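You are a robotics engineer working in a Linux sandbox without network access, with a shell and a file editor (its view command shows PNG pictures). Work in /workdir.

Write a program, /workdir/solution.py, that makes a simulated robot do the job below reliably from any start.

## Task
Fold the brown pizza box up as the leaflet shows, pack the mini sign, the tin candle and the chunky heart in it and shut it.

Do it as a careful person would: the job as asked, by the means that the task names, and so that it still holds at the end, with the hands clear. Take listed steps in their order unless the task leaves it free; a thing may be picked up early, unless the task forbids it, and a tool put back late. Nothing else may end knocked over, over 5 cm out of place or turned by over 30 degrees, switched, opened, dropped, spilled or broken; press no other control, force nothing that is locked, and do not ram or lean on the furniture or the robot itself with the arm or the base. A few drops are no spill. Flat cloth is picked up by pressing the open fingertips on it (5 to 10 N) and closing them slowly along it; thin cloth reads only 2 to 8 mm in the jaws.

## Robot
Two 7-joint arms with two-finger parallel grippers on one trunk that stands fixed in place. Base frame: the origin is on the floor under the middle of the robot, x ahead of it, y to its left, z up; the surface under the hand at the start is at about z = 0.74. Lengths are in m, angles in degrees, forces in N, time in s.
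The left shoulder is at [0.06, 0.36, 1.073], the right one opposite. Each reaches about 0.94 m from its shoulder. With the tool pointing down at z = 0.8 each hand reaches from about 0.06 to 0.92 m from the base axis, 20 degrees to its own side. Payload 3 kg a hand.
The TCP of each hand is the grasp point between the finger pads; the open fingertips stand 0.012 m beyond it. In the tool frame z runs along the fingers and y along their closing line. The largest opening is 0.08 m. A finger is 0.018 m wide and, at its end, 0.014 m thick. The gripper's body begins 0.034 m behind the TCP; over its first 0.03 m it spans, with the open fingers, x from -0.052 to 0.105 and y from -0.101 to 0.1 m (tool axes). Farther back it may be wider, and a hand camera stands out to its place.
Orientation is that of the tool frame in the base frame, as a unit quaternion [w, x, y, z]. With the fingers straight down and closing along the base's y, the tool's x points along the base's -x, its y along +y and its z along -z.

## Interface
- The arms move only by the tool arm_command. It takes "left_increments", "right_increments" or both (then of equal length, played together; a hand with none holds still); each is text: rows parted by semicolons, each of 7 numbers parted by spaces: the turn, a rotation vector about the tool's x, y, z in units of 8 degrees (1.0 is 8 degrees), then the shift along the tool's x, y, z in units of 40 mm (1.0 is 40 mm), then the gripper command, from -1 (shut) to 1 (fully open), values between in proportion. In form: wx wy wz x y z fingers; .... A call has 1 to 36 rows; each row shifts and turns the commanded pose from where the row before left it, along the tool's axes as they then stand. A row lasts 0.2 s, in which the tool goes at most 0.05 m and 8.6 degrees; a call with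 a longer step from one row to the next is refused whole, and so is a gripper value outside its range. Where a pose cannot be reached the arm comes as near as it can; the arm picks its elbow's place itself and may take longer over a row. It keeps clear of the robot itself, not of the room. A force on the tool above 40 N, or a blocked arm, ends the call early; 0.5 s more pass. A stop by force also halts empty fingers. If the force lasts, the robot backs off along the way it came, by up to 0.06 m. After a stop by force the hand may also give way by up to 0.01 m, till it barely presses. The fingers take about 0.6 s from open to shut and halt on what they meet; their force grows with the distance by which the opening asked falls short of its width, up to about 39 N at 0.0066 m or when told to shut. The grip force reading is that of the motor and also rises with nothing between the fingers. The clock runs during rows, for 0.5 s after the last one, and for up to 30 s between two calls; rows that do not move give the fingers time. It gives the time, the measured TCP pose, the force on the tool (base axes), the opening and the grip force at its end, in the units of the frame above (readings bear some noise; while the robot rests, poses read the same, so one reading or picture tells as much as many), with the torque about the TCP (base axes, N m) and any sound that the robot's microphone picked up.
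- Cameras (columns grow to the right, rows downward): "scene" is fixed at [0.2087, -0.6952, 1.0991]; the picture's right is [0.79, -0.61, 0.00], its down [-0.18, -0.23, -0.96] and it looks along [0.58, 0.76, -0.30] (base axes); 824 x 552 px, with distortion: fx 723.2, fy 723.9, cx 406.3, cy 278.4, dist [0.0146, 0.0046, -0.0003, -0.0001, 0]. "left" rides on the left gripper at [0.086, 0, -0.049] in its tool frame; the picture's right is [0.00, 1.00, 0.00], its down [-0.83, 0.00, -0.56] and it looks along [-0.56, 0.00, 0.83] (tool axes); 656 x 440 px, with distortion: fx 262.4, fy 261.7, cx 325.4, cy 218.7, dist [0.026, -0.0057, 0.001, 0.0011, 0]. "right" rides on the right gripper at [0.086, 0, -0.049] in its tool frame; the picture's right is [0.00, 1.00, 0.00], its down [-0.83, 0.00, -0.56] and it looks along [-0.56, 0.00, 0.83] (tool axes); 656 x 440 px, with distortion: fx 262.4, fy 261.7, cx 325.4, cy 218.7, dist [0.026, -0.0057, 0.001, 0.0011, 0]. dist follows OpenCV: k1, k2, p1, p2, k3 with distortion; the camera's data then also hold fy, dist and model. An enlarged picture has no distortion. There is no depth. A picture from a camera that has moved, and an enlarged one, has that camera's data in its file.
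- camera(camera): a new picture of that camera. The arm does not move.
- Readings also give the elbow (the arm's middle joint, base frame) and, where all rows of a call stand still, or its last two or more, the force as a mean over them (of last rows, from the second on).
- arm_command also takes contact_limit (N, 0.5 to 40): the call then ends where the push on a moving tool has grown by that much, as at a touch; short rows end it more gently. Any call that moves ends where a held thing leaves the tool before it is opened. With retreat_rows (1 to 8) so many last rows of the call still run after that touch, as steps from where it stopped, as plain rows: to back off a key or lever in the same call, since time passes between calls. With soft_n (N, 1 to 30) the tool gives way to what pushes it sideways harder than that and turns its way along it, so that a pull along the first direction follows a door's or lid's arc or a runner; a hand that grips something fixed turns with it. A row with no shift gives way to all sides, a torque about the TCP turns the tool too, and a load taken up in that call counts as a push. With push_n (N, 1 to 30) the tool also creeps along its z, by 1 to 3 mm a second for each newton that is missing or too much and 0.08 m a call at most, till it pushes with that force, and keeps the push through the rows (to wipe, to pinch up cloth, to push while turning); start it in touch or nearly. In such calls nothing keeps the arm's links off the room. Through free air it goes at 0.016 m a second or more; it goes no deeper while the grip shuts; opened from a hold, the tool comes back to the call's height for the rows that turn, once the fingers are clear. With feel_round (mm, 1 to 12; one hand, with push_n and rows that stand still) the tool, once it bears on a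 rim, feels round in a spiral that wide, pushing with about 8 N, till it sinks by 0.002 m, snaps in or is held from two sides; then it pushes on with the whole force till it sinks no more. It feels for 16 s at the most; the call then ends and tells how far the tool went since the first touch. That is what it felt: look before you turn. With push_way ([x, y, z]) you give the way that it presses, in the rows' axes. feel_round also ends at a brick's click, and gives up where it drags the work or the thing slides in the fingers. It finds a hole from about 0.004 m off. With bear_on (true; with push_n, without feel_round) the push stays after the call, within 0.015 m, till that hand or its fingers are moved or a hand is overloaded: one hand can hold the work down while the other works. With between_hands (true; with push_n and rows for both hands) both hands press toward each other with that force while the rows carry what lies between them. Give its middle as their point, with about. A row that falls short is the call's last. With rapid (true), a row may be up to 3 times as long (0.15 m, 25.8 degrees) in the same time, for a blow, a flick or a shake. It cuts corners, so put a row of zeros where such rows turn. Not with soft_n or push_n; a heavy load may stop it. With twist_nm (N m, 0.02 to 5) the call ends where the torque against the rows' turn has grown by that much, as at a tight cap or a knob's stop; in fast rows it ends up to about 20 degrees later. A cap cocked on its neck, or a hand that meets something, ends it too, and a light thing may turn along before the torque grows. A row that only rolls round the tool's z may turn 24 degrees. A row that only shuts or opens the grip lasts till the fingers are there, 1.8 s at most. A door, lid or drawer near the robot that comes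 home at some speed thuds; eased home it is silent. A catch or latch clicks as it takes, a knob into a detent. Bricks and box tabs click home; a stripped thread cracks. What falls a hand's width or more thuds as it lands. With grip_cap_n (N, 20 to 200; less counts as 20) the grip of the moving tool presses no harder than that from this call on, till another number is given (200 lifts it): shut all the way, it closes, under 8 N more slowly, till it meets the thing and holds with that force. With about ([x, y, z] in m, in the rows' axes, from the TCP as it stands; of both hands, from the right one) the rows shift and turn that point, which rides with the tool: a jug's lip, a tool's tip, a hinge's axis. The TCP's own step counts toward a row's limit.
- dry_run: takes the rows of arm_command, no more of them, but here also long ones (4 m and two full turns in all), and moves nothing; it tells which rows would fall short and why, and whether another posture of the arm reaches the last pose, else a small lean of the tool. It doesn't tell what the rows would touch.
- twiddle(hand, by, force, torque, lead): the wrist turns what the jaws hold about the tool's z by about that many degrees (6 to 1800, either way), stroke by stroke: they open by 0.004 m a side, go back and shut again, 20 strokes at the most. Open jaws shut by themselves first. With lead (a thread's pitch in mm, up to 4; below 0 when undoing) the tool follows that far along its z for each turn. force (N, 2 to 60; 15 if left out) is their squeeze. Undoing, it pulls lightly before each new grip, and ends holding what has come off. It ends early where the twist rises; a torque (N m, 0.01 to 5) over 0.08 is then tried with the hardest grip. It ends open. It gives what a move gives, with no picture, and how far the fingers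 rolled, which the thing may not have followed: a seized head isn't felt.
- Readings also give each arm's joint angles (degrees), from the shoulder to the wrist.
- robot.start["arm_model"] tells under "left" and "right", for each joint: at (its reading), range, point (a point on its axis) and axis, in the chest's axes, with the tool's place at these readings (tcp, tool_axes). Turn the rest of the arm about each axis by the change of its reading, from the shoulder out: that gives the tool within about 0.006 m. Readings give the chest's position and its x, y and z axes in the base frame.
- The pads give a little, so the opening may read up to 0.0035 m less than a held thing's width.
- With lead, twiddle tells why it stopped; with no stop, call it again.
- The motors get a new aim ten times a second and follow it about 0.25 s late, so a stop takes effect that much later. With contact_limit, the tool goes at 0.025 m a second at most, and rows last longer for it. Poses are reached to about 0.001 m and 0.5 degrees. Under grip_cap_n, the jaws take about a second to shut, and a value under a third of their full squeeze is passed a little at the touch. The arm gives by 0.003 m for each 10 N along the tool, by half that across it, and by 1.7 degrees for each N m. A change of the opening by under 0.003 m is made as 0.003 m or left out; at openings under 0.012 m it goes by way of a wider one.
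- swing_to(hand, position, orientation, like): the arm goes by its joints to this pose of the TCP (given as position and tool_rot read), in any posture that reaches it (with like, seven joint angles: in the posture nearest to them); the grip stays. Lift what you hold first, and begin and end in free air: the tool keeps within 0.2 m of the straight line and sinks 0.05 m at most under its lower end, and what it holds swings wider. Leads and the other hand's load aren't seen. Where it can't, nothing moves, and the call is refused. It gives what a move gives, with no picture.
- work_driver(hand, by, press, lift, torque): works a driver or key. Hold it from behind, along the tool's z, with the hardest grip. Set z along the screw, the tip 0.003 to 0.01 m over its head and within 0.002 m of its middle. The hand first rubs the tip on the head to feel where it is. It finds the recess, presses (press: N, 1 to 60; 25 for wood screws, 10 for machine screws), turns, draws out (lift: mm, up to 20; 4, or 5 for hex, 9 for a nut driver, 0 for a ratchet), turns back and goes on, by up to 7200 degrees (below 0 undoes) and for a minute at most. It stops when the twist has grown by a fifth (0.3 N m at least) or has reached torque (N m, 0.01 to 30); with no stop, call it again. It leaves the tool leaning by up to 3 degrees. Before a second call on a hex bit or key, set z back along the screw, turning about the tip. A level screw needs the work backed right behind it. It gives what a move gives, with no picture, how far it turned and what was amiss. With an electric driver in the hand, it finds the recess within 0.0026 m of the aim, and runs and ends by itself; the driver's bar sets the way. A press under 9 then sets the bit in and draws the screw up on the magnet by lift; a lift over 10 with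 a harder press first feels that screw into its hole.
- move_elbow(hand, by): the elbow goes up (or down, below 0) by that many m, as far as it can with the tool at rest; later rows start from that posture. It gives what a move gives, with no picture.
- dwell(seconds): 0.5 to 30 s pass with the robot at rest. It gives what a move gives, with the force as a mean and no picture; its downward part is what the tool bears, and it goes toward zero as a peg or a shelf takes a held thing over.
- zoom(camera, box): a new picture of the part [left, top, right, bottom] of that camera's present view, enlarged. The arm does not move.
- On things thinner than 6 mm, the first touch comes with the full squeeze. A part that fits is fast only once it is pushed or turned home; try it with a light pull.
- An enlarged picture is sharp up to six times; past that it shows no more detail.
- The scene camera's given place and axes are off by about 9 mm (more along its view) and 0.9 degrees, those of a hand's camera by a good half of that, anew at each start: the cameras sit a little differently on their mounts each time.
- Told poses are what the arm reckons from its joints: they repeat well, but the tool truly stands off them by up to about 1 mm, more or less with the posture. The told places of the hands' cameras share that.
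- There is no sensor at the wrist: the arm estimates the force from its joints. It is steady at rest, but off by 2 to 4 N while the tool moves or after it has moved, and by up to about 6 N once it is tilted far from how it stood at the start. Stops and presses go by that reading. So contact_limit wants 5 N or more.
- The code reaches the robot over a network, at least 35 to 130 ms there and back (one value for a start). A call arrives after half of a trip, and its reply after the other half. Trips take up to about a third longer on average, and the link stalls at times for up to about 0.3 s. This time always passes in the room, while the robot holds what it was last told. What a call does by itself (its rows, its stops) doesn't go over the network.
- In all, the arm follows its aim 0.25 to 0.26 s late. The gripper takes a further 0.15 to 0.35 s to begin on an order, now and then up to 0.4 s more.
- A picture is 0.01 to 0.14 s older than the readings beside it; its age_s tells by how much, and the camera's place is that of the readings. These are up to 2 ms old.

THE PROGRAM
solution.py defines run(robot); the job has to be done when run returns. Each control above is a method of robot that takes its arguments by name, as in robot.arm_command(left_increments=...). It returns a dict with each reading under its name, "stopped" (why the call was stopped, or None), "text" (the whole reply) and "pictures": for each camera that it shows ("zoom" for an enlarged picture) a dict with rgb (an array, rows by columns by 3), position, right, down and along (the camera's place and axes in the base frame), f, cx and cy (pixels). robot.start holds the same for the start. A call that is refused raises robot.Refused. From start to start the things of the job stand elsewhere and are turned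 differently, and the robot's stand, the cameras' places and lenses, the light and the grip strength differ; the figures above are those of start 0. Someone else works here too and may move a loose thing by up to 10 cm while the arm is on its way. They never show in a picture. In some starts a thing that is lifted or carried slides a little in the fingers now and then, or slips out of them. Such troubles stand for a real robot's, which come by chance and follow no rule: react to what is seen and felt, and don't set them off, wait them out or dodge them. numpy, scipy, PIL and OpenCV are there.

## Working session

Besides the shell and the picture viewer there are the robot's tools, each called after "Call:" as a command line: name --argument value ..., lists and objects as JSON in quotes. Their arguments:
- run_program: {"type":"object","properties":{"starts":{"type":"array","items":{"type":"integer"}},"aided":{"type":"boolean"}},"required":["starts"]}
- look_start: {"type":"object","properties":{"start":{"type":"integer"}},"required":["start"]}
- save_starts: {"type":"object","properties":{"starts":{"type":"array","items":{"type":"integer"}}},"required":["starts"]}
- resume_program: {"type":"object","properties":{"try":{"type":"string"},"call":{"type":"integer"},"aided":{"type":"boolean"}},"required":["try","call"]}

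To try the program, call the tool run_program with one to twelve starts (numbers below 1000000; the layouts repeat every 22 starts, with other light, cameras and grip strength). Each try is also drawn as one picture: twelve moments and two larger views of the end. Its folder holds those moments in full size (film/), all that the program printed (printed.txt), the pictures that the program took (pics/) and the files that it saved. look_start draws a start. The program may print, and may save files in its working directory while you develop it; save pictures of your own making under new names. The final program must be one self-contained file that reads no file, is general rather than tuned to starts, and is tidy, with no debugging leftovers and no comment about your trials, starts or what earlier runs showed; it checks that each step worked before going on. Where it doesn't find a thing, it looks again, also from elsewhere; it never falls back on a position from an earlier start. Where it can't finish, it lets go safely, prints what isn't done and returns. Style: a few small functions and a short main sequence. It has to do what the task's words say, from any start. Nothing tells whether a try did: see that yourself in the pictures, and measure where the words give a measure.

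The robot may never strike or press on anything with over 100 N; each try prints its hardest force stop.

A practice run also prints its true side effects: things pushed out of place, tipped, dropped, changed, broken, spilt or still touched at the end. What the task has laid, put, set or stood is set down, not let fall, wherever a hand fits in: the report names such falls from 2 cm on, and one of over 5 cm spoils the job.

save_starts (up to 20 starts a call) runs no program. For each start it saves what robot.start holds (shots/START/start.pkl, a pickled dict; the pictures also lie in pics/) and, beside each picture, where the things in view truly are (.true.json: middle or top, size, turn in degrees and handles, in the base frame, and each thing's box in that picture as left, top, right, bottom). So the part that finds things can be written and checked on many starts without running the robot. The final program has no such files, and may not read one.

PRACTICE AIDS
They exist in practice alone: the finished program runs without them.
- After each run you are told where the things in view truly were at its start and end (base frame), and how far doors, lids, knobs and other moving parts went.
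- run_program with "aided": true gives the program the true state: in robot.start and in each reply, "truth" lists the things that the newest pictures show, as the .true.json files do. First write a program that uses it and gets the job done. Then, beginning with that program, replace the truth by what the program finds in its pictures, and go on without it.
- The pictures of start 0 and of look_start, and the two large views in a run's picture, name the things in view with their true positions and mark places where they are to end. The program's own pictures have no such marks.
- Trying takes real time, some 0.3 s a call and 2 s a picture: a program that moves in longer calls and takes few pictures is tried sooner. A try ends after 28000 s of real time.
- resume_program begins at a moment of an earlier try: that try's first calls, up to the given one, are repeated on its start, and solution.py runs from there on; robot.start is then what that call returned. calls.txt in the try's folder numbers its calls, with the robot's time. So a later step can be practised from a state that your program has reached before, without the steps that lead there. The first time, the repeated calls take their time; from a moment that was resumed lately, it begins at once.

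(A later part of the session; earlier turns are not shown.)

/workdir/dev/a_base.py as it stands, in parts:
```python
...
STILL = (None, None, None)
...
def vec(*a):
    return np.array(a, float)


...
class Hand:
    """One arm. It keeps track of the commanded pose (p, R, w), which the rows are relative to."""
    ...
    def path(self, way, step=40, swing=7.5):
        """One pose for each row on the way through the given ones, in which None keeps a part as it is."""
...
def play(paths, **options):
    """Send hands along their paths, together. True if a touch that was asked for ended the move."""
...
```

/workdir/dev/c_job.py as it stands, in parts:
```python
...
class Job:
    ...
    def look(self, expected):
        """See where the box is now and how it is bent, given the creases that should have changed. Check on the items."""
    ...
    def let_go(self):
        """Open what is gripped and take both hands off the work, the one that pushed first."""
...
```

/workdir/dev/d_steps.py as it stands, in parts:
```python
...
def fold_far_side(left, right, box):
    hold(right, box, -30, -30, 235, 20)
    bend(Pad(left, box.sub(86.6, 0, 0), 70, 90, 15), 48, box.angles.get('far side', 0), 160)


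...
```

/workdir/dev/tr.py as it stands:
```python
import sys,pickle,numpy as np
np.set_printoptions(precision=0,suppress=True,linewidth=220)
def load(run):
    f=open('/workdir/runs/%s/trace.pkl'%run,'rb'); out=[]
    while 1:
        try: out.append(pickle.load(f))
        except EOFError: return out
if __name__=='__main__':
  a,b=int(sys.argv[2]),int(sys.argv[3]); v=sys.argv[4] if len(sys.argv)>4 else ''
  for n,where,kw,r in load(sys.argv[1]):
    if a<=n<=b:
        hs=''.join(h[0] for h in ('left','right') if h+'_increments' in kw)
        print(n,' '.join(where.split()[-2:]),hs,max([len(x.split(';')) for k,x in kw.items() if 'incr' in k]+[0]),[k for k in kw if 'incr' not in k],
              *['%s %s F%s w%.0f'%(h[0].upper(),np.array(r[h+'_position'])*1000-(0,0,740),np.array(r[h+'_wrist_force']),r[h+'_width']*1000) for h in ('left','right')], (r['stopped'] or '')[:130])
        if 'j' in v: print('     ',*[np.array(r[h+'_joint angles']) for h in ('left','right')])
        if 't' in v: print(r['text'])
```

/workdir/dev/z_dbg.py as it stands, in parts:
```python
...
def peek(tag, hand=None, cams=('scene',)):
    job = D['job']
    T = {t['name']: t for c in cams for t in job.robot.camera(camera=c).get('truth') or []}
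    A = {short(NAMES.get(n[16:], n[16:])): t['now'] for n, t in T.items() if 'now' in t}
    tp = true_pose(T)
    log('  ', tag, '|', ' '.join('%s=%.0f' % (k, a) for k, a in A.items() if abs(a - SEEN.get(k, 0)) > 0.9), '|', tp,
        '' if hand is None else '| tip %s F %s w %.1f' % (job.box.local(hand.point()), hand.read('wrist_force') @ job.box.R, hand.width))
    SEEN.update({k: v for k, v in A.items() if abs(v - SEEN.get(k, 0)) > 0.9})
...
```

```bash
cd /workdir && cat dev/kin.py; python3 dev/tr.py 106_start0 81 90 j | cut -c1-250;  python3 dev/tr.py 106_start11 95 104 j | cut -c1-250
```

```text
"""Offline arm model (own approximation of a Panda pair) for reach and clearance studies."""
import numpy as np, mujoco
from scipy.spatial.transform import Rotation as Rot
from lib0 import Rx,Ry,Rz,DOWN,box_at
DH=[(0,0,0),(0,0,-90),(0,0.316,90),(0.0825,0,90),(-0.0825,0.384,-90),(0,0,90),(0.088,0,90)]
LO=np.array([-164,-99,-164,6,-164,-33,-209.]);HI=np.array([164,99,164,174,164,179,119.])
def tof(h,q):
    s=1 if h=='right' else -1
    return np.array([s*q[0],q[1],s*q[2],-q[3],s*q[4],180-q[5],s*(q[6]+45)])
def frames(h,q):
    T=np.eye(4);T[:3,3]=[0.06,-0.36 if h=='right' else 0.36,1.073];out=[]
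    for (a,d,al),t in zip(DH,np.radians(tof(h,q))):
        ca,sa=np.cos(np.radians(al)),np.sin(np.radians(al));c,s=np.cos(t),np.sin(t)
        T=T@np.array([[c,-s,0,a],[s*ca,c*ca,-sa,-d*sa],[s*sa,c*sa,ca,d*ca],[0,0,0,1]]);out.append(T)
    E=np.eye(4);E[:3,:3]=Rz(135 if h=='right' else -135);E[2,3]=0.207
    return out+[T@E]
def jac(h,F):
    s=1 if h=='right' else -1; sg=[s,1,s,-1,s,-1,s]; p=F[7][:3,3]
    return np.array([np.r_[np.cross(F[i][:3,2],p-F[i][:3,3]),F[i][:3,2]]*sg[i] for i in range(7)]).T
Q0={'left':np.array([13.8,-5.4,5,137,0.7,48.4,18.4]),'right':np.array([4.6,2.9,5.1,118.1,-0.3,59,9.8])}
def ik(h,p,R,q,n=40):
    q=q.copy()
    for _ in range(n):
        F=frames(h,q);e=np.r_[p-F[7][:3,3],0.3*Rot.from_matrix(R@F[7][:3,:3].T).as_rotvec()]
        if np.linalg.norm(e)<2e-4: break
        J=jac(h,F);J[3:]*=0.3
        d=np.degrees(J.T@np.linalg.solve(J@J.T+2e-4*np.eye(6),e)); d*=min(1,8/np.abs(d).max())
        q=np.clip(q+d,LO,HI)
    return q,np.linalg.norm(e)
def travel(h,p,R,q=None,spin=None):
    """follow a straight path from q; spin = total turn about vertical (deg) to fix the way round"""
    q=Q0[h] if q is None else q
    T=frames(h,q)[7];p0,R0=T[:3,3],T[:3,:3]
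    if spin is not None:
        for a in np.linspace(0,spin,8)[1:]: q,_=ik(h,p0,Rz(a)@R0,q,8)
        R0=Rz(spin)@R0
    rv=Rot.from_matrix(R@R0.T).as_rotvec();n=int(max(np.linalg.norm(p-p0)/0.04,np.linalg.norm(rv)/0.15))+1
    for t in np.linspace(0,1,n+1)[1:]: q,e=ik(h,p0+(p-p0)*t,Rot.from_rotvec(rv*t).as_matrix()@R0,q,40 if t==1 else 5)
    return q,e
# (frame, type, size, pos, axis) ; frame 7 = tool
PARTS=[(3,'capsule',[.06,.04],[0,0,0],'z'),(4,'capsule',[.058,.05],[0,0,-.26],'z'),(4,'capsule',[.04,.07],[0,.075,-.12],'z'),(4,'cylinder',[.05,.045],[0,.085,0],'y'),
 (5,'cylinder',[.048,.05],[0,0,.006],'z'),(5,'cylinder',[.045,.066],[.088,.015,0],'y'),(5,'box',[.044,.04,.04],[.044,0,0],'z'),
 (6,'cylinder',[.044,.028],[0,0,.08],'z'),
 (7,'box',[.03,.1,.033],[0,0,-.067],'z'),(7,'box',[.012,.02,.02],[-.04,0,-.064],'z'),(7,'box',[.016,.016,.016],[.092,0,-.058],'z'),(7,'box',[.03,.006,.006],[.06,0,-.085],'z')]
NAMES=['elbow','fore1','fore2','wrist5','wrist6a','wrist6b','wrist6c','link7','body','block','cam','stalk','f+','f-']
def build():
    x='<mujoco><worldbody>';A=''
    for h in 'lr':
        for i,(f,t,s,p,a) in enumerate(PARTS+[(7,'box',[.009,.007,.023],0,0)]*2):
            if t=='box':
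                A+=f'<mesh name="m{h}{i}" vertex="{" ".join(str(v*sg) for a_ in (1,-1) for b_ in (1,-1) for c_ in (1,-1) for v,sg in zip(s,(a_,b_,c_)))}"/>'
                x+=f'<body mocap="true"><geom type="mesh" mesh="m{h}{i}"/></body>'
            else: x+=f'<body mocap="true"><geom name="{h}{i}" type="{t}" size="{" ".join(map(str,s))}"/></body>'
    m=mujoco.MjModel.from_xml_string(x+'</worldbody><asset>'+A+'</asset></mujoco>');return m,mujoco.MjData(m)
M,D=build();N=len(PARTS)+2
def place(k,h,q,w):
    F=frames(h,q)
    for i,(f,t,s,p,a) in enumerate(PARTS+[(7,0,0,[0,sg*(w/2+.007),-.011],'z') for sg in (1,-1)]):
        T=F[f];p=[p[0],-p[1],p[2]] if h=='left' and f==4 else [p[0],p[1],-p[2]] if h=='left' and f==5 else p;R=T[:3,:3]@(Rx(90) if a=='y' else np.eye(3));D.mocap_pos[k*N+i]=T[:3,3]+T[:3,:3]@np.array(p)
        qq=Rot.from_matrix(R).as_quat();D.mocap_quat[k*N+i]=qq[[3,0,1,2]]
def gap(ql,qr,wl=0,wr=0):
    place(0,'left',ql,wl);place(1,'right',qr,wr);mujoco.mj_kinematics(M,D);best=(1,)
    for i in range(N):
        for j in range(N):
            if np.linalg.norm(D.geom_xpos[i]-D.geom_xpos[N+j])-M.geom_rbound[i]-M.geom_rbound[N+j]>best[0]: continue
            d=mujoco.mj_geomDistance(M,D,i,N+j,0.3,None)
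            if d==0: continue
            if d<best[0]: best=(d,NAMES[i],NAMES[j])
    return (round(best[0]*1000),)+best[1:]
def slack(h,q):
    """mm of reach left, and the nearest joint limit in degrees"""
    F=frames(h,q);return round((0.7165-np.linalg.norm(F[4][:3,3]-F[0][:3,3]))*1000),int(np.minimum(q-LO,HI-q)[[0,1,2,4,5,6]].min())
if __name__=='__main__':
    np.set_printoptions(precision=4,suppress=True)
    for h in Q0: print(frames(h,Q0[h])[7])
    print(frames('right',np.array([12.9, 50.8, 17.8, 96.0, 0.9, 29.9, -73.6]))[7])
    B=box_at(.613,.017,6.3)
    from lib0 import pad
    l=pad(B,-129,20,15,Ry(-2.5)@Rx(-15)@Rz(-90)@DOWN,80,-1); r=B.tip(30,-25,5.7,Rx(15)@Rz(90)@DOWN)
    ql,e=travel('left',*l[:2]);qr,e2=travel('right',*r[:2]);print(ql,e,qr,e2,gap(ql,qr,.08,.08),slack('left',ql),slack('right',qr))
81 fold_tray:1261 fold:1252 lr 3 [] L [656. 363. 241.] F[-0. -0.  0.] w80 R [ 658. -308.  242.] F[-1.  0.  1.] w80 
      [  2.  14.  -3. 114.   1.  52. -91.] [ 26.  15. -22. 114.   7.  52. -90.]
82 hold:869 enter:245 l 11 [] L [658. 161.  17.] F[1. 0. 1.] w80 R [ 658. -308.  242.] F[ 0. -1.  1.] w80 
      [ 18.  42.   0. 107.   0.  31. -68.] [ 26.  15. -22. 114.   7.  52. -90.]
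83 touch:238 shift:228 l 18 ['contact_limit'] L [658. 161.  15.] F[-1.  0.  1.] w80 R [ 657. -308.  242.] F[ 0. -2.  2.] w80 stopped in row 12 (left hand): the force on the tool changed by as much as was asked; the commanded pose now lies on the row'
      [ 18.  43.   0. 107.  -0.  31. -68.] [ 26.  15. -22. 114.   7.  52. -90.]
84 fold_near_side:971 hold:872 l 4 ['bear_on', 'push_n', 'push_way'] L [658. 161.  15.] F[-7.  3. 28.] w80 R [ 657. -309.  242.] F[ 1. -2.  2.] w80 
      [ 18.  43.   0. 106.  -0.  31. -69.] [ 26.  15. -22. 114.   7.  52. -90.]
85 bend:955 enter:245 r 14 [] L [658. 161.  15.] F[-4.  1. 28.] w80 R [536.  24.  17.] F[ 0. -2.  4.] w80 
      [ 18.  43.   0. 106.  -0.  31. -69.] [  19.   46.   28.  119.   53.  -15. -118.]
86 fold_near_side:972 bend:956 r 2 [] L [658. 161.  15.] F[-4.  1. 27.] w80 R [550.  24.  16.] F[-4. -2.  2.] w80 
      [ 18.  43.   0. 106.  -0.  31. -69.] [  21.   45.   24.  117.   53.  -12. -117.]
87 fold_near_side:972 bend:961 r 24 [] L [660. 161.  15.] F[-2.  2. 28.] w80 R [599.  27.  57.] F[-0. -1.  2.] w45 stopped in row 22 (left hand): the arm was blocked (hand on something outside); the commanded pose is now the measured one
      [ 18.  43.   0. 106.   0.  31. -68.] [  30.   41.   11.  113.   50.   -3. -110.]
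88 let_go:645 leave:249 r 2 [] L [660. 161.  15.] F[-2.  1. 28.] w80 R [576.  26.  56.] F[ 0. -1.  3.] w45 
      [ 18.  43.   0. 106.   0.  31. -68.] [  28.   40.   16.  117.   51.   -7. -111.]
89 let_go:647 leave:249 r 4 [] L [660. 161.  15.] F[-2.  1. 28.] w80 R [576.  26. 129.] F[ 2. -1.  3.] w45 
      [ 18.  43.   0. 106.   0.  31. -68.] [  38.   28.    4.  121.   47.    2. -102.]
90 let_go:647 leave:249 l 6 [] L [656. 162. 114.] F[0. 0. 1.] w80 R [577.  26. 129.] F[2. 0. 2.] w45 
      [ 17.  30.   1. 110.  -0.  39. -68.] [  38.   28.    4.  121.   47.    2. -102.]
95 fold_tray:1261 fold:1252 lr 3 [] L [606. 369. 242.] F[-1. -2. -1.] w80 R [ 610. -303.  243.] F[ 1. -0.  0.] w79 
      [ 15.   6. -17. 125.   2.  49. -92.] [ 26.   7. -21. 124.   3.  50. -87.]
96 hold:869 enter:245 l 11 [] L [614. 164.  17.] F[-2. -1. -0.] w80 R [ 610. -302.  244.] F[ 2. -0.  0.] w79 
      [ 28.  38.  -8. 116.  12.  27. -77.] [ 26.   7. -20. 124.   3.  50. -86.]
97 touch:238 shift:228 l 18 ['contact_limit'] L [614. 164.  16.] F[-1. -0. -0.] w80 R [ 610. -302.  244.] F[ 2. -0.  0.] w79 stopped in row 11 (left hand): the force on the tool changed by as much as was asked; the commanded pose now lies on the row'
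      [ 28.  38.  -8. 116.  12.  26. -77.] [ 26.   7. -20. 124.   3.  50. -86.]
98 fold_near_side:971 hold:872 l 4 ['bear_on', 'push_n', 'push_way'] L [614. 164.  15.] F[-6.  1. 28.] w80 R [ 609. -302.  244.] F[ 2. -0.  0.] w79 
      [ 28.  38.  -8. 116.  12.  26. -77.] [ 26.   7. -20. 124.   3.  50. -86.]
99 bend:955 enter:245 r 14 [] L [614. 164.  15.] F[-6.  2. 28.] w80 R [488.  30.  16.] F[ 2. -2. -2.] w79 
      [ 28.  38.  -8. 116.  12.  26. -77.] [  13.   49.   39.  123.   58.  -26. -122.]
100 fold_near_side:972 bend:956 r 2 [] L [614. 164.  15.] F[-5.  1. 27.] w80 R [501.  30.  16.] F[-3. -3. -1.] w80 
      [ 28.  38.  -8. 116.  12.  26. -77.] [  15.   48.   36.  121.   60.  -23. -124.]
101 fold_near_side:972 bend:961 r 24 [] L [615. 164.  15.] F[-3.  1. 27.] w80 R [515.  31.  58.] F[-2. -1. -2.] w60 stopped in row 13 (left hand): the arm was blocked (hand on something outside); the commanded pose is now the measured one
      [ 28.  38.  -8. 116.  12.  26. -77.] [  26.   37.   24.  123.   62.  -13. -118.]
102 let_go:645 leave:249 r 2 [] L [615. 164.  15.] F[-4.  1. 27.] w80 R [492.  31.  58.] F[ 2. -1. -0.] w46 
      [ 28.  38.  -8. 116.  12.  26. -77.] [  21.   38.   31.  126.   60.  -18. -117.]
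103 let_go:647 leave:249 r 4 [] L [615. 164.  15.] F[-3.  1. 27.] w80 R [491.  30. 118.] F[ 1. -0. -2.] w46 
      [ 28.  38.  -8. 116.  12.  26. -77.] [  42.   24.    9.  130.   63.   -4. -110.]
104 let_go:647 leave:249 l 6 [] L [611. 165. 115.] F[-1.  0. -2.] w80 R [492.  30. 117.] F[ 1. -0. -2.] w46 
      [ 29.  25. -10. 120.   7.  36. -74.] [  42.   24.    9.  130.   63.   -4. -110.]
```

```bash
cd /workdir && python3 dev/tr.py 106_start11 100 101 t | cut -c1-400; python3 dev/tr.py 106_start11 284 293 j | cut -c1-250; python3 dev/gaps.py 106_start11 15;  python3 dev/gaps.py 106_start0 15 | head
```

```text
100 fold_near_side:972 bend:956 r 2 [] L [614. 164.  15.] F[-5.  1. 27.] w80 R [501.  30.  16.] F[-3. -3. -1.] w80 
time: 201.1
left_position: [0.6139, 0.1643, 0.7552]
left_tool_rot: [0.003, 0.696, 0.718, -0.001]
left_wrist_force: [-4.8, 0.7, 27.0]
left_still pressing with: 28
left_torque: [0.18, 0.11, 0.17]
left_width: 0.0799
left_finger_force: 0.1
left_joint angles: [27.9, 38.2, -7.8, 116.3, 11.6, 26.0, -76.9]
left_elbow: [0.2951, 0.2481, 1.2711]
right_position: [0.5006, 0.0297, 0.7563]
right_tool_rot: [-0.24, 0.718, -0.653, -0.004]
right_wrist_force: [-3.3, -3.0, -1.1]
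right_torque: [0.08, 0.16, 0.25]
right_width: 0.0799
right_finger_force: 2.0
right_joint angles: [15.1, 47.7, 36.4, 121.1, 60.0, -22.8, -123.5]
right_elbow: [0.3159, -0.24, 1.2372]
right joints allow a turn about the tool's z of: [0.0, -230.0]
chest position: [-0.0007, -0.0002, 1.0732]
chest axes: [[1.0, 0.0, 0.0007], [0.0, 1.0, 0.0002], [-0.0007, -0.0002, 1.0]]
101 fold_near_side:972 bend:961 r 24 [] L [615. 164.  15.] F[-3.  1. 27.] w80 R [515.  31.  58.] F[-2. -1. -2.] w60 stopped in row 13 (left hand): the arm was blocked (hand on something outside); the commanded pose is now the measured one
time: 204.1
left_position: [0.6149, 0.1641, 0.7553]
left_tool_rot: [0.003, 0.693, 0.72, -0.002]
left_wrist_force: [-3.1, 0.7, 26.8]
left_still pressing with: 28
left_torque: [0.11, 0.12, 0.41]
left_width: 0.0799
left_finger_force: 0.1
left_joint angles: [28.0, 38.3, -7.8, 116.2, 11.8, 26.1, -76.6]
left_elbow: [0.2951, 0.2479, 1.27]
right_position: [0.5154, 0.031, 0.7981]
right_tool_rot: [-0.243, 0.719, -0.651, -0.002]
right_wrist_force: [-2.0, -1.4, -2.1]
right_torque: [0.1, 0.04, 0.33]
right_width: 0.0596
right_finger_force: 1.8
right_joint angles: [25.8, 37.2, 24.1, 122.7, 62.2, -12.8, -118.2]
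right_elbow: [0.271, -0.22, 1.2789]
right joints allow a turn about the tool's z of: [0.0, -20.0]
chest position: [-0.0007, -0.0002, 1.0732]
chest axes: [[1.0, 0.0, 0.0007], [0.0, 1.0, 0.0002], [-0.0007, -0.0002, 1.0]]
stops so far: 1
stopped in row 13 (left hand): the arm was blocked (hand on something outside); the commanded pose is now the measured one
284 fold_tray:1267 fold:1252 lr 3 [] L [608. 370. 242.] F[-0.  1. -2.] w80 R [ 608. -300.  243.] F[ 1.  1. -1.] w80 
      [ 17.   6. -18. 125.   3.  49. -93.] [  2.   7.   4. 124.  -0.  49. -83.]
285 hold:869 enter:245 l 9 [] L [597. 196.  66.] F[ 0.  0. -1.] w80 R [ 608. -300.  242.] F[ 0.  0. -0.] w80 
      [ 30.  29. -13. 124.  13.  28. -82.] [  2.   7.   4. 124.  -1.  49. -83.]
286 touch:238 shift:228 l 18 ['contact_limit'] L [597. 196.  63.] F[-0.  1. -1.] w80 R [ 608. -300.  242.] F[ 1.  0. -0.] w80 stopped in row 11 (left hand): the force on the tool changed by as much as was asked; the commanded pose now lies on the row
      [ 30.  29. -12. 124.  13.  28. -82.] [  2.   7.   4. 124.  -1.  49. -83.]
287 fold_back_ears:1066 hold:872 l 4 ['bear_on', 'push_n', 'push_way'] L [597. 195.  63.] F[-4.  2. 28.] w80 R [ 607. -300.  242.] F[ 1.  0. -0.] w80 
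      [ 30.  29. -12. 124.  13.  28. -82.] [  2.   7.   4. 124.  -1.  49. -83.]
288 sweep_ear:985 enter:245 r 14 [] L [597. 195.  63.] F[-3.  2. 27.] w80 R [730.   6.  37.] F[ 1. -0. -1.] w0 
      [ 30.  29. -12. 124.  13.  28. -82.] [ 16.  56.  14.  85.   6.  23. -74.]
289 fold_back_ears:1068 sweep_ear:986 r 23 [] L [597. 195.  63.] F[-4.  1. 27.] w80 R [643. -10.  37.] F[ 1. -1. -0.] w0 
      [ 30.  29. -12. 124.  13.  28. -82.] [ 14.  46.  17. 108.   9.  10. -74.]
290 sweep_ear:987 shift:228 r 2 [] L [597. 195.  63.] F[-4.  2. 28.] w80 R [644. -10. 102.] F[-0. -2.  1.] w0 
      [ 30.  29. -12. 124.  13.  28. -82.] [ 13.  37.  18. 111.   9.  16. -72.]
291 sweep_ear:985 enter:245 r 9 [] L [597. 195.  63.] F[-4.  1. 28.] w80 R [461.   3.  37.] F[ 0. -0. -0.] w0 
      [ 30.  29. -12. 124.  13.  28. -82.] [ 19.  33.  22. 138.  11. -10. -66.]
292 fold_back_ears:1068 sweep_ear:986 r 23 [] L [598. 195.  64.] F[-0.  0.  0.] w80 R [537.  57.  38.] F[ 2. -3.  1.] w0 stopped in row 19 (left hand): the force on the tool passed its limit at 40 N (the readings are from after the stop); the command
      [ 30.  29. -12. 124.  12.  28. -83.] [ 26.  40.  15. 120.  10.   1. -64.]
293 let_go:647 leave:249 l 4 [] L [597. 195. 130.] F[ 0.  2. -2.] w80 R [537.  57.  38.] F[ 2. -2.  0.] w0 
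      [ 31.  20. -14. 125.   8.  36. -80.] [ 26.  40.  15. 120.  10.   1. -64.]
99 fold_near_side bend enter ((-3, 'fore2', 'wrist5'), 12) 14 [(204, 59), (235, 6)] 
100 fold fold_near_side bend ((1, 'wrist5', 'wrist5'), 2) 2 [(204, 59), (225, 10)] 
101 fold fold_near_side bend ((-4, 'fore2', 'wrist5'), 8) 13 [(204, 59), (227, 10)] stopped in row 13 (left hand): the arm was blocked (hand on something outside); the comman
103 fold let_go leave ((-7, 'wrist5', 'block'), 3) 4 [(203, 59), (252, 19)] 
104 fold let_go leave ((2, 'wrist5', 'block'), 1) 6 [(208, 60), (267, 28)] 
112 fold_near_side bend enter ((-25, 'wrist5', 'body'), 12) 14 [(203, 59), (239, 81)] 
114 fold fold_near_side bend ((7, 'wrist5', 'block'), 13) 24 [(203, 59), (227, 23)] 
115 fold fold_near_side bend ((9, 'wrist5', 'block'), 7) 7 [(202, 59), (227, 22)] 
116 fold let_go leave ((14, 'wrist5', 'block'), 1) 2 [(202, 59), (279, 18)] 
117 fold let_go leave ((-9, 'wrist5', 'block'), 3) 4 [(202, 59), (284, 20)] 
118 fold let_go leave ((3, 'wrist5', 'block'), 1) 6 [(207, 61), (290, 23)] 
141 fold crease_front enter ((4, 'wrist5', 'wrist5'), 18) 18 [(233, 63), (121, 50)] 
142 fold crease_front bite ((4, 'wrist5', 'wrist5'), 1) 1 [(234, 63), (121, 50)] 
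143 bite touch shift ((3, 'wrist5', 'wrist5'), 6) 15 [(233, 63), (121, 50)] 
144 fold crease_front bite ((0, 'wrist5', 'wrist5'), 5) 7 [(231, 63), (121, 50)] 
145 fold_tray fold crease_front ((1, 'wrist5', 'wrist5'), 1) 12 [(232, 63), (121, 50)] 
147 fold crease_front bite ((6, 'wrist5', 'wrist5'), 1) 1 [(234, 63), (121, 50)] 
148 bite touch shift ((5, 'wrist5', 'wrist5'), 10) 14 [(232, 63), (121, 50)] 
149 fold crease_front bite ((1, 'wrist5', 'wrist5'), 7) 7 [(231, 63), (121, 50)] 
150 fold_tray fold crease_front ((2, 'wrist5', 'wrist5'), 1) 18 [(232, 63), (121, 50)] 
152 fold crease_front bite ((6, 'wrist5', 'wrist5'), 1) 1 [(234, 63), (121, 50)] 
153 bite touch shift ((6, 'wrist5', 'wrist5'), 1) 13 [(233, 63), (121, 50)] 
154 fold crease_front bite ((1, 'wrist5', 'wrist5'), 7) 7 [(231, 63), (121, 50)] 
155 fold_tray fold crease_front ((1, 'wrist5', 'wrist5'), 1) 35 [(231, 63), (121, 50)] 
175 fold roll_front free_ears ((-9, 'wrist5', 'wrist5'), 5) 8 [(242, 62), (29, 35)] 
176 fold roll_front free_ears ((13, 'wrist5', 'wrist5'), 7) 12 [(242, 61), (32, 36)] 
217 fold roll_front free_ears ((1, 'wrist5', 'wrist5'), 5) 8 [(211, 67), (39, 37)] 
221 fold_tray fold roll_front ((134, 'wrist5', 'wrist5'), 5) 8 [(212, 67), (102, 58)] stopped in row 8 (left hand): the force on the tool passed its limit at 42 N (the readings
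239 fold roll_front free_ears ((7, 'wrist5', 'wrist5'), 5) 8 [(209, 67), (43, 38)] 
263 fold fold_back_ears sweep_ear ((-14, 'wrist5', 'wrist5'), 17) 23 [(212, 63), (124, 47)] 
289 fold fold_back_ears sweep_ear ((-16, 'wrist5', 'wrist5'), 17) 23 [(237, 61), (115, 46)] 
292 fold fold_back_ears sweep_ear ((28, 'wrist5', 'wrist5'), 14) 19 [(237, 61), (218, 34)] stopped in row 19 (left hand): the force on the tool passed its limit at 40 N (the reading
314 fold fold_back_ears sweep_ear ((-16, 'wrist5', 'wrist5'), 17) 23 [(236, 61), (115, 47)] 
329 fold fold_back_ears sweep_ear ((-8, 'wrist5', 'wrist5'), 17) 23 [(235, 62), (122, 46)] 
343 bend lift_edge enter ((14, 'block', 'body'), 11) 11 [(169, 37), (166, 52)] 
344 bend lift_edge bite ((13, 'block', 'body'), 1) 1 [(169, 37), (166, 52)] 
345 bite touch shift ((13, 'block', 'body'), 1) 14 [(169, 37), (166, 51)] 
348 fold_far_wing bend lift_edge ((11, 'block', 'body'), 6) 8 [(169, 37), (175, 53)] 
349 bend lift_edge leave ((11, 'block', 'body'), 1) 3 [(169, 37), (158, 52)] 
350 fold_far_wing bend lift_edge ((12, 'block', 'body'), 1) 1 [(169, 37), (166, 52)] 
351 bend lift_edge bite ((14, 'block', 'body'), 1) 1 [(169, 37), (165, 52)] 
355 fold_far_wing bend lift_edge ((13, 'block', 'body'), 5) 8 [(169, 37), (176, 53)] 
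356 bend lift_edge leave ((14, 'block', 'body'), 2) 2 [(169, 37), (163, 53)] 
357 fold_far_wing bend bite ((13, 'block', 'body'), 1) 1 [(169, 37), (166, 52)] 
358 bite touch shift ((13, 'block', 'body'), 1) 17 [(169, 37), (166, 51)] 
360 fold_far_wing bend bite ((14, 'block', 'body'), 2) 7 [(169, 37), (167, 51)] 
361 fold fold_far_wing bend ((10, 'block', 'body'), 4) 24 [(169, 37), (162, 55)] 
365 fold let_go leave ((14, 'block', 'body'), 5) 6 [(176, 39), (170, 63)] 
366 look _fresh views ((12, 'body', 'body'), 4) 13 [(200, 49), (160, 74)] 
389 fold let_go leave ((10, 'wrist5', 'body'), 4) 5 [(119, 48), (372, 17)] 
398 bend lift_edge enter ((7, 'wrist5', 'wrist5'), 10) 10 [(132, 49), (215, 58)] 
399 bend lift_edge bite ((7, 'wrist5', 'wrist5'), 1) 1 [(132, 49), (216, 58)] 
400 bite touch shift ((7, 'wrist5', 'wrist5'), 1) 13 [(132, 49), (214, 57)] 
401 lift_edge bite shift ((8, 'wrist5', 'wrist5'), 1) 1 [(132, 49), (214, 57)] 
402 bend lift_edge bite ((4, 'wrist5', 'wrist5'), 6) 7 [(132, 49), (212, 58)] 
403 fold_flap bend lift_edge ((-1, 'wrist5', 'wrist5'), 8) 8 [(132, 49), (213, 58)] 
404 bend lift_edge leave ((14, 'wrist5', 'wrist5'), 2) 2 [(132, 49), (220, 59)] 
405 fold_flap bend bite ((8, 'wrist5', 'wrist5'), 1) 1 [(132, 49), (215, 58)] 
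406 bite touch shift ((8, 'wrist5', 'wrist5'), 1) 16 [(132, 49), (214, 57)] 
407 bend bite shift ((8, 'wrist5', 'wrist5'), 1) 1 [(132, 49), (214, 57)] 
408 fold_flap bend bite ((4, 'wrist5', 'wrist5'), 7) 7 [(132, 49), (212, 58)] 
409 fold fold_flap bend ((-19, 'wrist5', 'wrist5'), 23) 24 [(132, 49), (212, 53)] 
410 fold fold_flap bend ((-19, 'wrist5', 'wrist5'), 1) 7 [(132, 49), (212, 53)] 
423 fold_lid fold lift_lid ((10, 'fore2', 'wrist5'), 17) 29 [(224, 58), (99, 60)] 
443 slide_tray pinch_front enter ((6, 'wrist5', 'body'), 14) 17 [(225, 60), (282, 56)] 
444 slide_tray pinch_front jaws ((8, 'fore2', 'body'), 1) 5 [(225, 60), (282, 56)] 
445 align slide_tray shift ((9, 'fore2', 'body'), 1) 1 [(225, 60), (282, 56)] 
446 pack_items align slide_tray ((-16, 'fore2', 'body'), 23) 33 [(136, 54), (282, 56)] 
447 align slide_tray jaws ((-13, 'fore2', 'body'), 1) 5 [(136, 55), (282, 56)] 
448 align let_go leave ((-13, 'fore2', 'body'), 1) 5 [(140, 57), (282, 56)] 
449 align let_go leave ((-1, 'fore2', 'body'), 1) 2 [(144, 65), (281, 56)] 
450 look _fresh views ((4, 'wrist5', 'body'), 1) 17 [(130, 75), (148, 54)] 
541 shut_lid fold press_lid ((-9, 'f-', 'body'), 13) 14 [(218, 75), (156, 52)] 
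85 fold_near_side bend enter ((9, 'wrist5', 'wrist5'), 14) 14 [(163, 56), (193, 83)] 
86 fold fold_near_side bend ((-3, 'wrist5', 'wrist5'), 2) 2 [(163, 56), (207, 20)] 
87 fold fold_near_side bend ((-19, 'wrist5', 'wrist5'), 22) 22 [(163, 56), (189, 29)] stopped in row 22 (left hand): the arm was blocked (hand on something outside); the comman
88 fold let_go leave ((1, 'wrist5', 'wrist5'), 2) 2 [(162, 56), (205, 26)] 
89 fold let_go leave ((-5, 'wrist5', 'block'), 3) 4 [(162, 56), (212, 29)] 
90 fold let_go leave ((3, 'wrist5', 'block'), 1) 6 [(166, 58), (226, 35)] 
113 fold crease_front enter ((5, 'wrist5', 'wrist5'), 16) 17 [(195, 61), (84, 43)] 
114 fold crease_front bite ((4, 'wrist5', 'wrist5'), 1) 1 [(195, 61), (84, 43)] 
115 bite touch shift ((4, 'wrist5', 'wrist5'), 5) 15 [(194, 60), (84, 43)] 
116 fold crease_front bite ((2, 'wrist5', 'wrist5'), 6) 7 [(192, 60), (84, 43)] 
```

```bash
cd /workdir && python3 dev/tr.py 106_start11 167 190 | cut -c1-200; python3 dev/tr.py 106_start11 232 254 | cut -c1-200
```

```text
167 roll_front:1029 enter:245 l 18 [] L [588. 323.  18.] F[-2.  0. -1.] w0 R [603.  39.  14.] F[-5. -4. 28.] w80 
168 fold:1252 roll_front:1030 l 36 [] L [593. 218.  72.] F[-1.  2.  4.] w40 R [603.  39.  15.] F[-4. -3. 27.] w80 
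169 fold:1252 roll_front:1030 l 1 [] L [594. 214.  70.] F[-1.  0.  4.] w40 R [603.  39.  15.] F[-4. -4. 27.] w80 
170 fold:1252 roll_front:1031 l 8 [] L [594. 196.  63.] F[-1.  1.  6.] w29 R [603.  39.  15.] F[-4. -4. 27.] w80 
171 roll_front:1032 leave:249 r 4 [] L [594. 196.  63.] F[-3.  0.  8.] w29 R [600.  37.  74.] F[ 0.  0. -2.] w80 
172 roll_front:1033 free_ears:1059 r 5 [] L [594. 196.  63.] F[-2. -0.  7.] w29 R [474.  50.  50.] F[ 0. -1. -1.] w0 
173 roll_front:1033 free_ears:1060 r 12 [] L [594. 196.  63.] F[-2. -1.  7.] w29 R [492.  51.  50.] F[ 0. -1. -0.] w0 
174 roll_front:1033 free_ears:1061 r 2 [] L [594. 196.  63.] F[-1. -0.  6.] w29 R [474.  50.  85.] F[ 1. -1. -0.] w0 
175 roll_front:1033 free_ears:1059 r 8 [] L [594. 196.  63.] F[-1. -1.  6.] w29 R [727.  62.  51.] F[0. 0. 1.] w0 
176 roll_front:1033 free_ears:1060 r 12 [] L [594. 196.  61.] F[-0. -1.  5.] w29 R [710.  61.  50.] F[-0.  0. -1.] w0 
177 roll_front:1033 free_ears:1061 r 2 [] L [594. 196.  61.] F[-1. -1.  5.] w28 R [727.  62.  87.] F[0. 1. 2.] w0 
178 free_ears:1062 shift:228 r 4 [] L [594. 196.  61.] F[-1. -0.  3.] w28 R [726. -87. 132.] F[ 2. -3. -0.] w0 
179 fold:1252 roll_front:1034 l 12 [] L [594. 192.  33.] F[-0. -2.  6.] w28 R [726. -88. 132.] F[ 2. -2.  0.] w0 
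180 fold:1252 roll_front:1035 l 6 [] L [594. 188.  29.] F[-3.  0.  3.] w28 R [726. -88. 132.] F[ 2. -2.  0.] w0 
181 roll_front:1036 lock_front:1042 l 4 [] L [594. 188.  29.] F[-3. -1.  2.] w23 R [726. -88. 132.] F[ 2. -2.  0.] w0 
182 roll_front:1036 lock_front:1042 l 4 [] L [594. 188.  29.] F[-2.  0.  1.] w21 R [726. -88. 132.] F[ 2. -2.  0.] w0 
183 roll_front:1036 lock_front:1042 l 4 [] L [595. 188.  29.] F[-2.  1.  3.] w19 R [726. -88. 132.] F[ 2. -2.  0.] w0 
184 lock_front:1043 jaws:231 l 5 [] L [595. 187.  31.] F[-1. -1.  1.] w30 R [726. -88. 132.] F[ 2. -2.  0.] w0 
185 lock_front:1044 shift:228 l 2 [] L [594. 189.  87.] F[ 1.  0. -2.] w29 R [726. -88. 132.] F[ 2. -2.  1.] w0 
186 hold:869 enter:245 l 16 [] L [595. 190.  77.] F[-7. -2. 19.] w79 R [726. -88. 132.] F[ 2. -2.  1.] w0 
187 touch:238 shift:228 l 18 ['contact_limit'] L [595. 188.  76.] F[-3. -0.  5.] w80 R [726. -88. 132.] F[ 1. -2. -0.] w0 stopped in row 10 (left hand): the force on the tool changed by as much as was
188 lock_front:1045 hold:872 l 4 ['bear_on', 'push_n', 'push_way'] L [595. 185.  71.] F[ 2. -5.  7.] w80 R [726. -88. 132.] F[ 1. -2. -0.] w0 
189 let_go:647 leave:249 l 4 [] L [594. 191. 111.] F[-0.  1. -2.] w80 R [726. -88. 132.] F[ 1. -2. -1.] w0 
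190 let_go:647 leave:249 r 2 [] L [594. 190. 111.] F[-1.  1. -1.] w80 R [726. -88. 132.] F[ 1. -2. -1.] w0 
232 fold:1252 roll_front:1030 l 36 [] L [622. 212.  69.] F[-0.  1.  2.] w40 R [604.  33.  15.] F[-4. -2. 27.] w80 
233 fold:1252 roll_front:1030 l 1 [] L [621. 209.  68.] F[1. 1. 2.] w40 R [604.  33.  15.] F[-4. -2. 27.] w80 
234 fold:1252 roll_front:1031 l 8 [] L [620. 193.  62.] F[-1.  2.  6.] w29 R [604.  33.  15.] F[-4. -3. 27.] w80 
235 roll_front:1032 leave:249 r 4 [] L [620. 192.  62.] F[-2.  1.  7.] w29 R [600.  31.  74.] F[0. 1. 0.] w80 
236 roll_front:1033 free_ears:1059 r 5 [] L [620. 192.  62.] F[-1.  1.  6.] w29 R [479.  64.  51.] F[ 1. -0. -0.] w0 
237 roll_front:1033 free_ears:1060 r 12 [] L [620. 192.  61.] F[-1.  0.  6.] w29 R [496.  62.  50.] F[ 2. -1. -1.] w0 
238 roll_front:1033 free_ears:1061 r 2 [] L [620. 192.  61.] F[-0.  0.  6.] w29 R [479.  63.  87.] F[ 0. -0. -1.] w0 
239 roll_front:1033 free_ears:1059 r 8 [] L [620. 192.  61.] F[-1. -0.  6.] w29 R [731.  38.  51.] F[ 1. -2. -1.] w0 
240 roll_front:1033 free_ears:1060 r 12 [] L [620. 192.  60.] F[-1.  0.  4.] w28 R [714.  39.  50.] F[0. 0. 0.] w0 
241 roll_front:1033 free_ears:1061 r 2 [] L [620. 192.  60.] F[-1.  1.  3.] w28 R [731.  38.  87.] F[ 1. -1. -1.] w0 
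242 free_ears:1062 shift:228 r 4 [] L [620. 192.  59.] F[-1.  0.  2.] w28 R [ 731. -112.  132.] F[-1. -1. -2.] w0 
243 fold:1252 roll_front:1034 l 12 [] L [619. 186.  31.] F[-1. -1.  1.] w28 R [ 731. -112.  132.] F[-1. -1. -2.] w0 
244 fold:1252 roll_front:1035 l 6 [] L [618. 183.  27.] F[-1.  2.  1.] w28 R [ 731. -112.  132.] F[-1. -1. -2.] w0 
245 roll_front:1036 lock_front:1042 l 4 [] L [618. 182.  27.] F[ 0.  1. -1.] w20 R [ 731. -112.  132.] F[-1. -1. -2.] w0 
246 roll_front:1036 lock_front:1042 l 4 [] L [618. 182.  27.] F[-1.  1. -0.] w15 R [ 731. -112.  132.] F[-1. -1. -2.] w0 
247 roll_front:1036 lock_front:1042 l 4 [] L [619. 183.  27.] F[0. 0. 1.] w9 R [ 731. -112.  132.] F[-1. -1. -2.] w0 
248 lock_front:1043 jaws:231 l 5 [] L [619. 183.  27.] F[-1.  1. -1.] w30 R [ 731. -112.  132.] F[-1. -1. -2.] w0 
249 lock_front:1044 shift:228 l 2 [] L [618. 182.  86.] F[ 0.  2. -1.] w30 R [ 731. -112.  132.] F[-1. -1. -2.] w0 
250 hold:869 enter:245 l 16 [] L [619. 189.  66.] F[-0.  1. -2.] w80 R [ 731. -112.  132.] F[-1. -0. -2.] w0 
251 touch:238 shift:228 l 18 ['contact_limit'] L [619. 189.  65.] F[-0.  1. -0.] w80 R [ 731. -112.  132.] F[-1. -0. -2.] w0 stopped in row 9 (left hand): the force on the tool changed by as much as w
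252 lock_front:1045 hold:872 l 4 ['bear_on', 'push_n', 'push_way'] L [619. 188.  63.] F[-3.  2. 27.] w80 R [ 731. -112.  132.] F[-1. -0. -2.] w0 
253 let_go:647 leave:249 l 4 [] L [617. 190. 114.] F[-0.  0. -1.] w80 R [ 731. -112.  132.] F[-1. -0. -1.] w0 
254 let_go:647 leave:249 r 2 [] L [617. 189. 114.] F[-1.  0. -1.] w80 R [ 730. -112.  132.] F[-1. -0. -1.] w0 
```

```bash
cd /workdir && for r in 106_start11 106_start1 106_start0; do python3 dev/tr.py $r 72 118 | grep -E "bend:96[12]" | cut -c1-200; done; grep -n "" dev/d_steps.py | sed -n 70,100p >/dev/null
```

```text
87 fold_far_side:967 bend:961 l 24 [] L [629. 171.  49.] F[ 4. -1. 15.] w45 R [565.  75.  17.] F[-6. -2. 28.] w79 
88 fold_far_side:967 bend:962 l 7 [] L [659. 172.  62.] F[ 0. -0. -0.] w56 R [565.  75.  17.] F[-6. -1. 29.] w79 
101 fold_near_side:972 bend:961 r 24 [] L [615. 164.  15.] F[-3.  1. 27.] w80 R [515.  31.  58.] F[-2. -1. -2.] w60 stopped in row 13 (left hand): the arm was blocked (hand on something outside); the 
114 fold_near_side:972 bend:961 r 24 [] L [615. 164.  15.] F[-3.  2. 27.] w80 R [564.  32.  47.] F[-6. -4. 14.] w45 
115 fold_near_side:972 bend:962 r 7 [] L [615. 164.  15.] F[-4.  2. 28.] w80 R [527.  30.  65.] F[ 2. -3. -2.] w57 
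81 fold_near_side:972 bend:961 r 24 [] L [612. 151.  15.] F[-2.  1. 26.] w80 R [560.  19.  46.] F[-5. -2. 19.] w44 
82 fold_near_side:972 bend:962 r 7 [] L [612. 151.  15.] F[-2.  2. 28.] w80 R [524.  17.  65.] F[1. 1. 2.] w57 
73 fold_far_side:967 bend:961 l 24 [] L [676. 165.  49.] F[ 3. -1. 15.] w45 R [612.  71.  17.] F[-6.  1. 27.] w79 
74 fold_far_side:967 bend:962 l 7 [] L [706. 166.  62.] F[-2. -1. -1.] w56 R [612.  71.  17.] F[-6.  1. 28.] w79 
87 fold_near_side:972 bend:961 r 24 [] L [660. 161.  15.] F[-2.  2. 28.] w80 R [599.  27.  57.] F[-0. -1.  2.] w45 stopped in row 22 (left hand): the arm was blocked (hand on something outside); the c
```

```bash
cd /workdir && sh dev/build res 106_start11 71 <<'E'
def go(job):
    left, right, box = job.left, job.right, job.box
    play({hand: hand.path([(hand.p + vec(0, 110 * hand.side, 0), None, None)]) for hand in job.hands})
    g = Hand.go
    def spy(self, *way, **k):
        r = g(self, *way, **k)
        if len(way) == 24:
            peek('top', self)
            for i in range(6):
                g(self, (self.p + box.R @ vec(-0.5, 0, -2.5), None, None), STILL); peek('more', self)
        return r
    Hand.go = spy
    try: fold_far_side(left, right, box)
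    except Stopped: pass
    job.let_go(); job.look({'far side': 85, 'far front ear': -20, 'far back ear': -20})
E
```

```text
(no output)
```

Call:
resume_program --try "106_start11" --call 71 --aided true

```text
start 11: the program ran to its end; ended at 194 s after 36 calls; force stops 0; side effects: none; picture: runs/107_start11/film.png
truly, at the start (base frame, m): brown pizza box middle [0.666, 0.022, 0.741], turned -157.0 degrees; mini sign middle [0.59, -0.268, 0.751], turned -66.0 degrees; brown pizza box inside top [0.666, 0.021, 0.743], turned -157.0 degrees; tin candle middle [0.913, -0.368, 0.756], turned -59.0 degrees; chunky heart middle [0.661, 0.318, 0.75], turned 42.0 degrees; brown pizza box left front ear middle [0.721, 0.174, 0.741], turned to -0.0 degrees (shut 90.0, open 0.0); brown pizza box inner wall middle [0.599, 0.179, 0.741], turned to 0.0 degrees (shut 90.0, open 0.0); brown pizza box wall top middle [0.609, 0.154, 0.741], turned to -0.0 degrees (shut 90.0, open 0.0); brown pizza box front wall middle [0.62, 0.129, 0.741], turned to -0.0 degrees (shut 90.0, open 0.0); brown pizza box left side middle [0.767, 0.066, 0.741], turned to 0.0 degrees (shut 90.0, open 0.0); brown pizza box right front ear middle [0.518, 0.087, 0.741], turned to -0.0 degrees (shut 90.0, open 0.0); brown pizza box right side middle [0.564, -0.021, 0.741], turned to 0.0 degrees (shut 90.0, open 0.0); brown pizza box right lid wing middle [0.663, -0.228, 0.741], turned to 0.0 degrees (shut 90.0, open 0.0); brown pizza box left back ear middle [0.813, -0.04, 0.741], turned to 0.0 degrees (shut 90.0, open 0.0); brown pizza box back wall middle [0.711, -0.084, 0.741], turned to -0.0 degrees (shut 90.0, open 0.0); brown pizza box right back ear middle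 [0.609, -0.127, 0.741], turned to 0.0 degrees (shut 90.0, open 0.0)
truly, at the end (base frame, m): brown pizza box middle [0.595, 0.108, 0.741], turned -178.0 degrees; mini sign middle [0.548, -0.371, 0.751], turned -66.0 degrees; brown pizza box inside top [0.595, 0.106, 0.743], turned -178.0 degrees; tin candle middle [0.913, -0.368, 0.756], turned -59.0 degrees; chunky heart middle [0.739, 0.341, 0.75], turned 44.0 degrees; brown pizza box left front ear middle [0.695, 0.222, 0.766], turned to -40.1 degrees (shut 90.0, open 0.0); brown pizza box wall top middle [0.589, 0.251, 0.742], turned to -0.0 degrees (shut 90.0, open 0.0); brown pizza box inner wall middle [0.588, 0.278, 0.742], turned to -0.0 degrees (shut 90.0, open 0.0); brown pizza box lid flap middle [0.608, -0.224, 0.742], turned to 0.1 degrees (shut 90.0, open 0.0); brown pizza box front wall middle [0.59, 0.223, 0.742], turned to 0.0 degrees (shut 90.0, open 0.0); brown pizza box lid middle [0.604, -0.118, 0.742], turned to -0.1 degrees (shut 90.0, open 0.0); brown pizza box left lid wing middle [0.705, -0.118, 0.742], turned to 0.0 degrees (shut 90.0, open 0.0); brown pizza box right lid wing middle [0.503, -0.126, 0.742], turned to 0.2 degrees (shut 90.0, open 0.0); brown pizza box left side middle [0.68, 0.111, 0.766], turned to 92.6 degrees (shut 90.0, open 0.0); brown pizza box right front ear middle [0.48, 0.221, 0.742], turned to 0.0 degrees (shut 90.0, open 0.0); brown pizza box back wall middle [0.599, -0.008, 0.742], turned to 0.1 degrees (shut 90.0, open 0.0)
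truly, parts that move: brown pizza box left front ear turns from 90 (shut) to 0 (open) degrees: -0 at the start, -78.1 to -0 on the way, -40.1 at the end; brown pizza box inner wall turns from 90 (shut) to 0 (open) degrees: 0 at the start, 0 to 0 on the way, -0 at the end; brown pizza box wall top turns from 90 (shut) to 0 (open) degrees: -0 at the start, -0 to -0 on the way, -0 at the end; brown pizza box front wall turns from 90 (shut) to 0 (open) degrees: -0 at the start, -0 to -0 on the way, 0 at the end; brown pizza box left side turns from 90 (shut) to 0 (open) degrees: 0 at the start, 0 to 160.8 on the way, 92.6 at the end; brown pizza box right front ear turns from 90 (shut) to 0 (open) degrees: -0 at the start, -0 to -0 on the way, 0 at the end; brown pizza box right side turns from 90 (shut) to 0 (open) degrees: 0 at the start, 0 to 0.3 on the way, 0.3 at the end; brown pizza box right lid wing turns from 90 (shut) to 0 (open) degrees: 0 at the start, 0 to 0.2 on the way, 0.2 at the end
88/176s    top | ffe=-19 fs=144 fbe=-19 | [594.8 108.4   2.4] | tip [27.9 60.1 38.2] F [ 4.7 -1.8 13.8] w 44.8
90/177s    more | ffe=-31 fs=148 fbe=-31 | [594.8 108.4   2.4] | tip [26.3 60.1 35.7] F [ 1.1 -1.6 15.7] w 44.0
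92/178s    more | ffe=-47 fs=152 fbe=-47 | [594.8 108.4   2.4] | tip [25.7 60.  32.8] F [-1.3 -0.2 14.9] w 44.0
94/179s    more | ffe=-69 fs=158 fbe=-69 | [594.8 108.4   2.4] | tip [23.7 60.  28.7] F [-2.4  0.6 11.9] w 43.7
96/180s    more | ffe=-74 fs=160 fbe=-74 | [594.8 108.4   2.4] | tip [23.7 60.  27.8] F [-3.   1.2 15. ] w 43.7
98/181s    more | ffe=-77 fs=160 fbe=-77 | [594.8 108.4   2.4] | tip [23.6 59.9 26.9] F [-4.8  1.6 19.9] w 42.9
100/182s    more | ffe=-78 fbe=-78 | [595.  108.4   2.4] | tip [23.6 59.8 26.6] F [-3.8  2.3 22.1] w 42.9
107/193s  look [594.8 108.5   1.8] err [ 0.2  0.8 -0.4] fs=93(93) ffe=-38(-40) fbe=-38()
```

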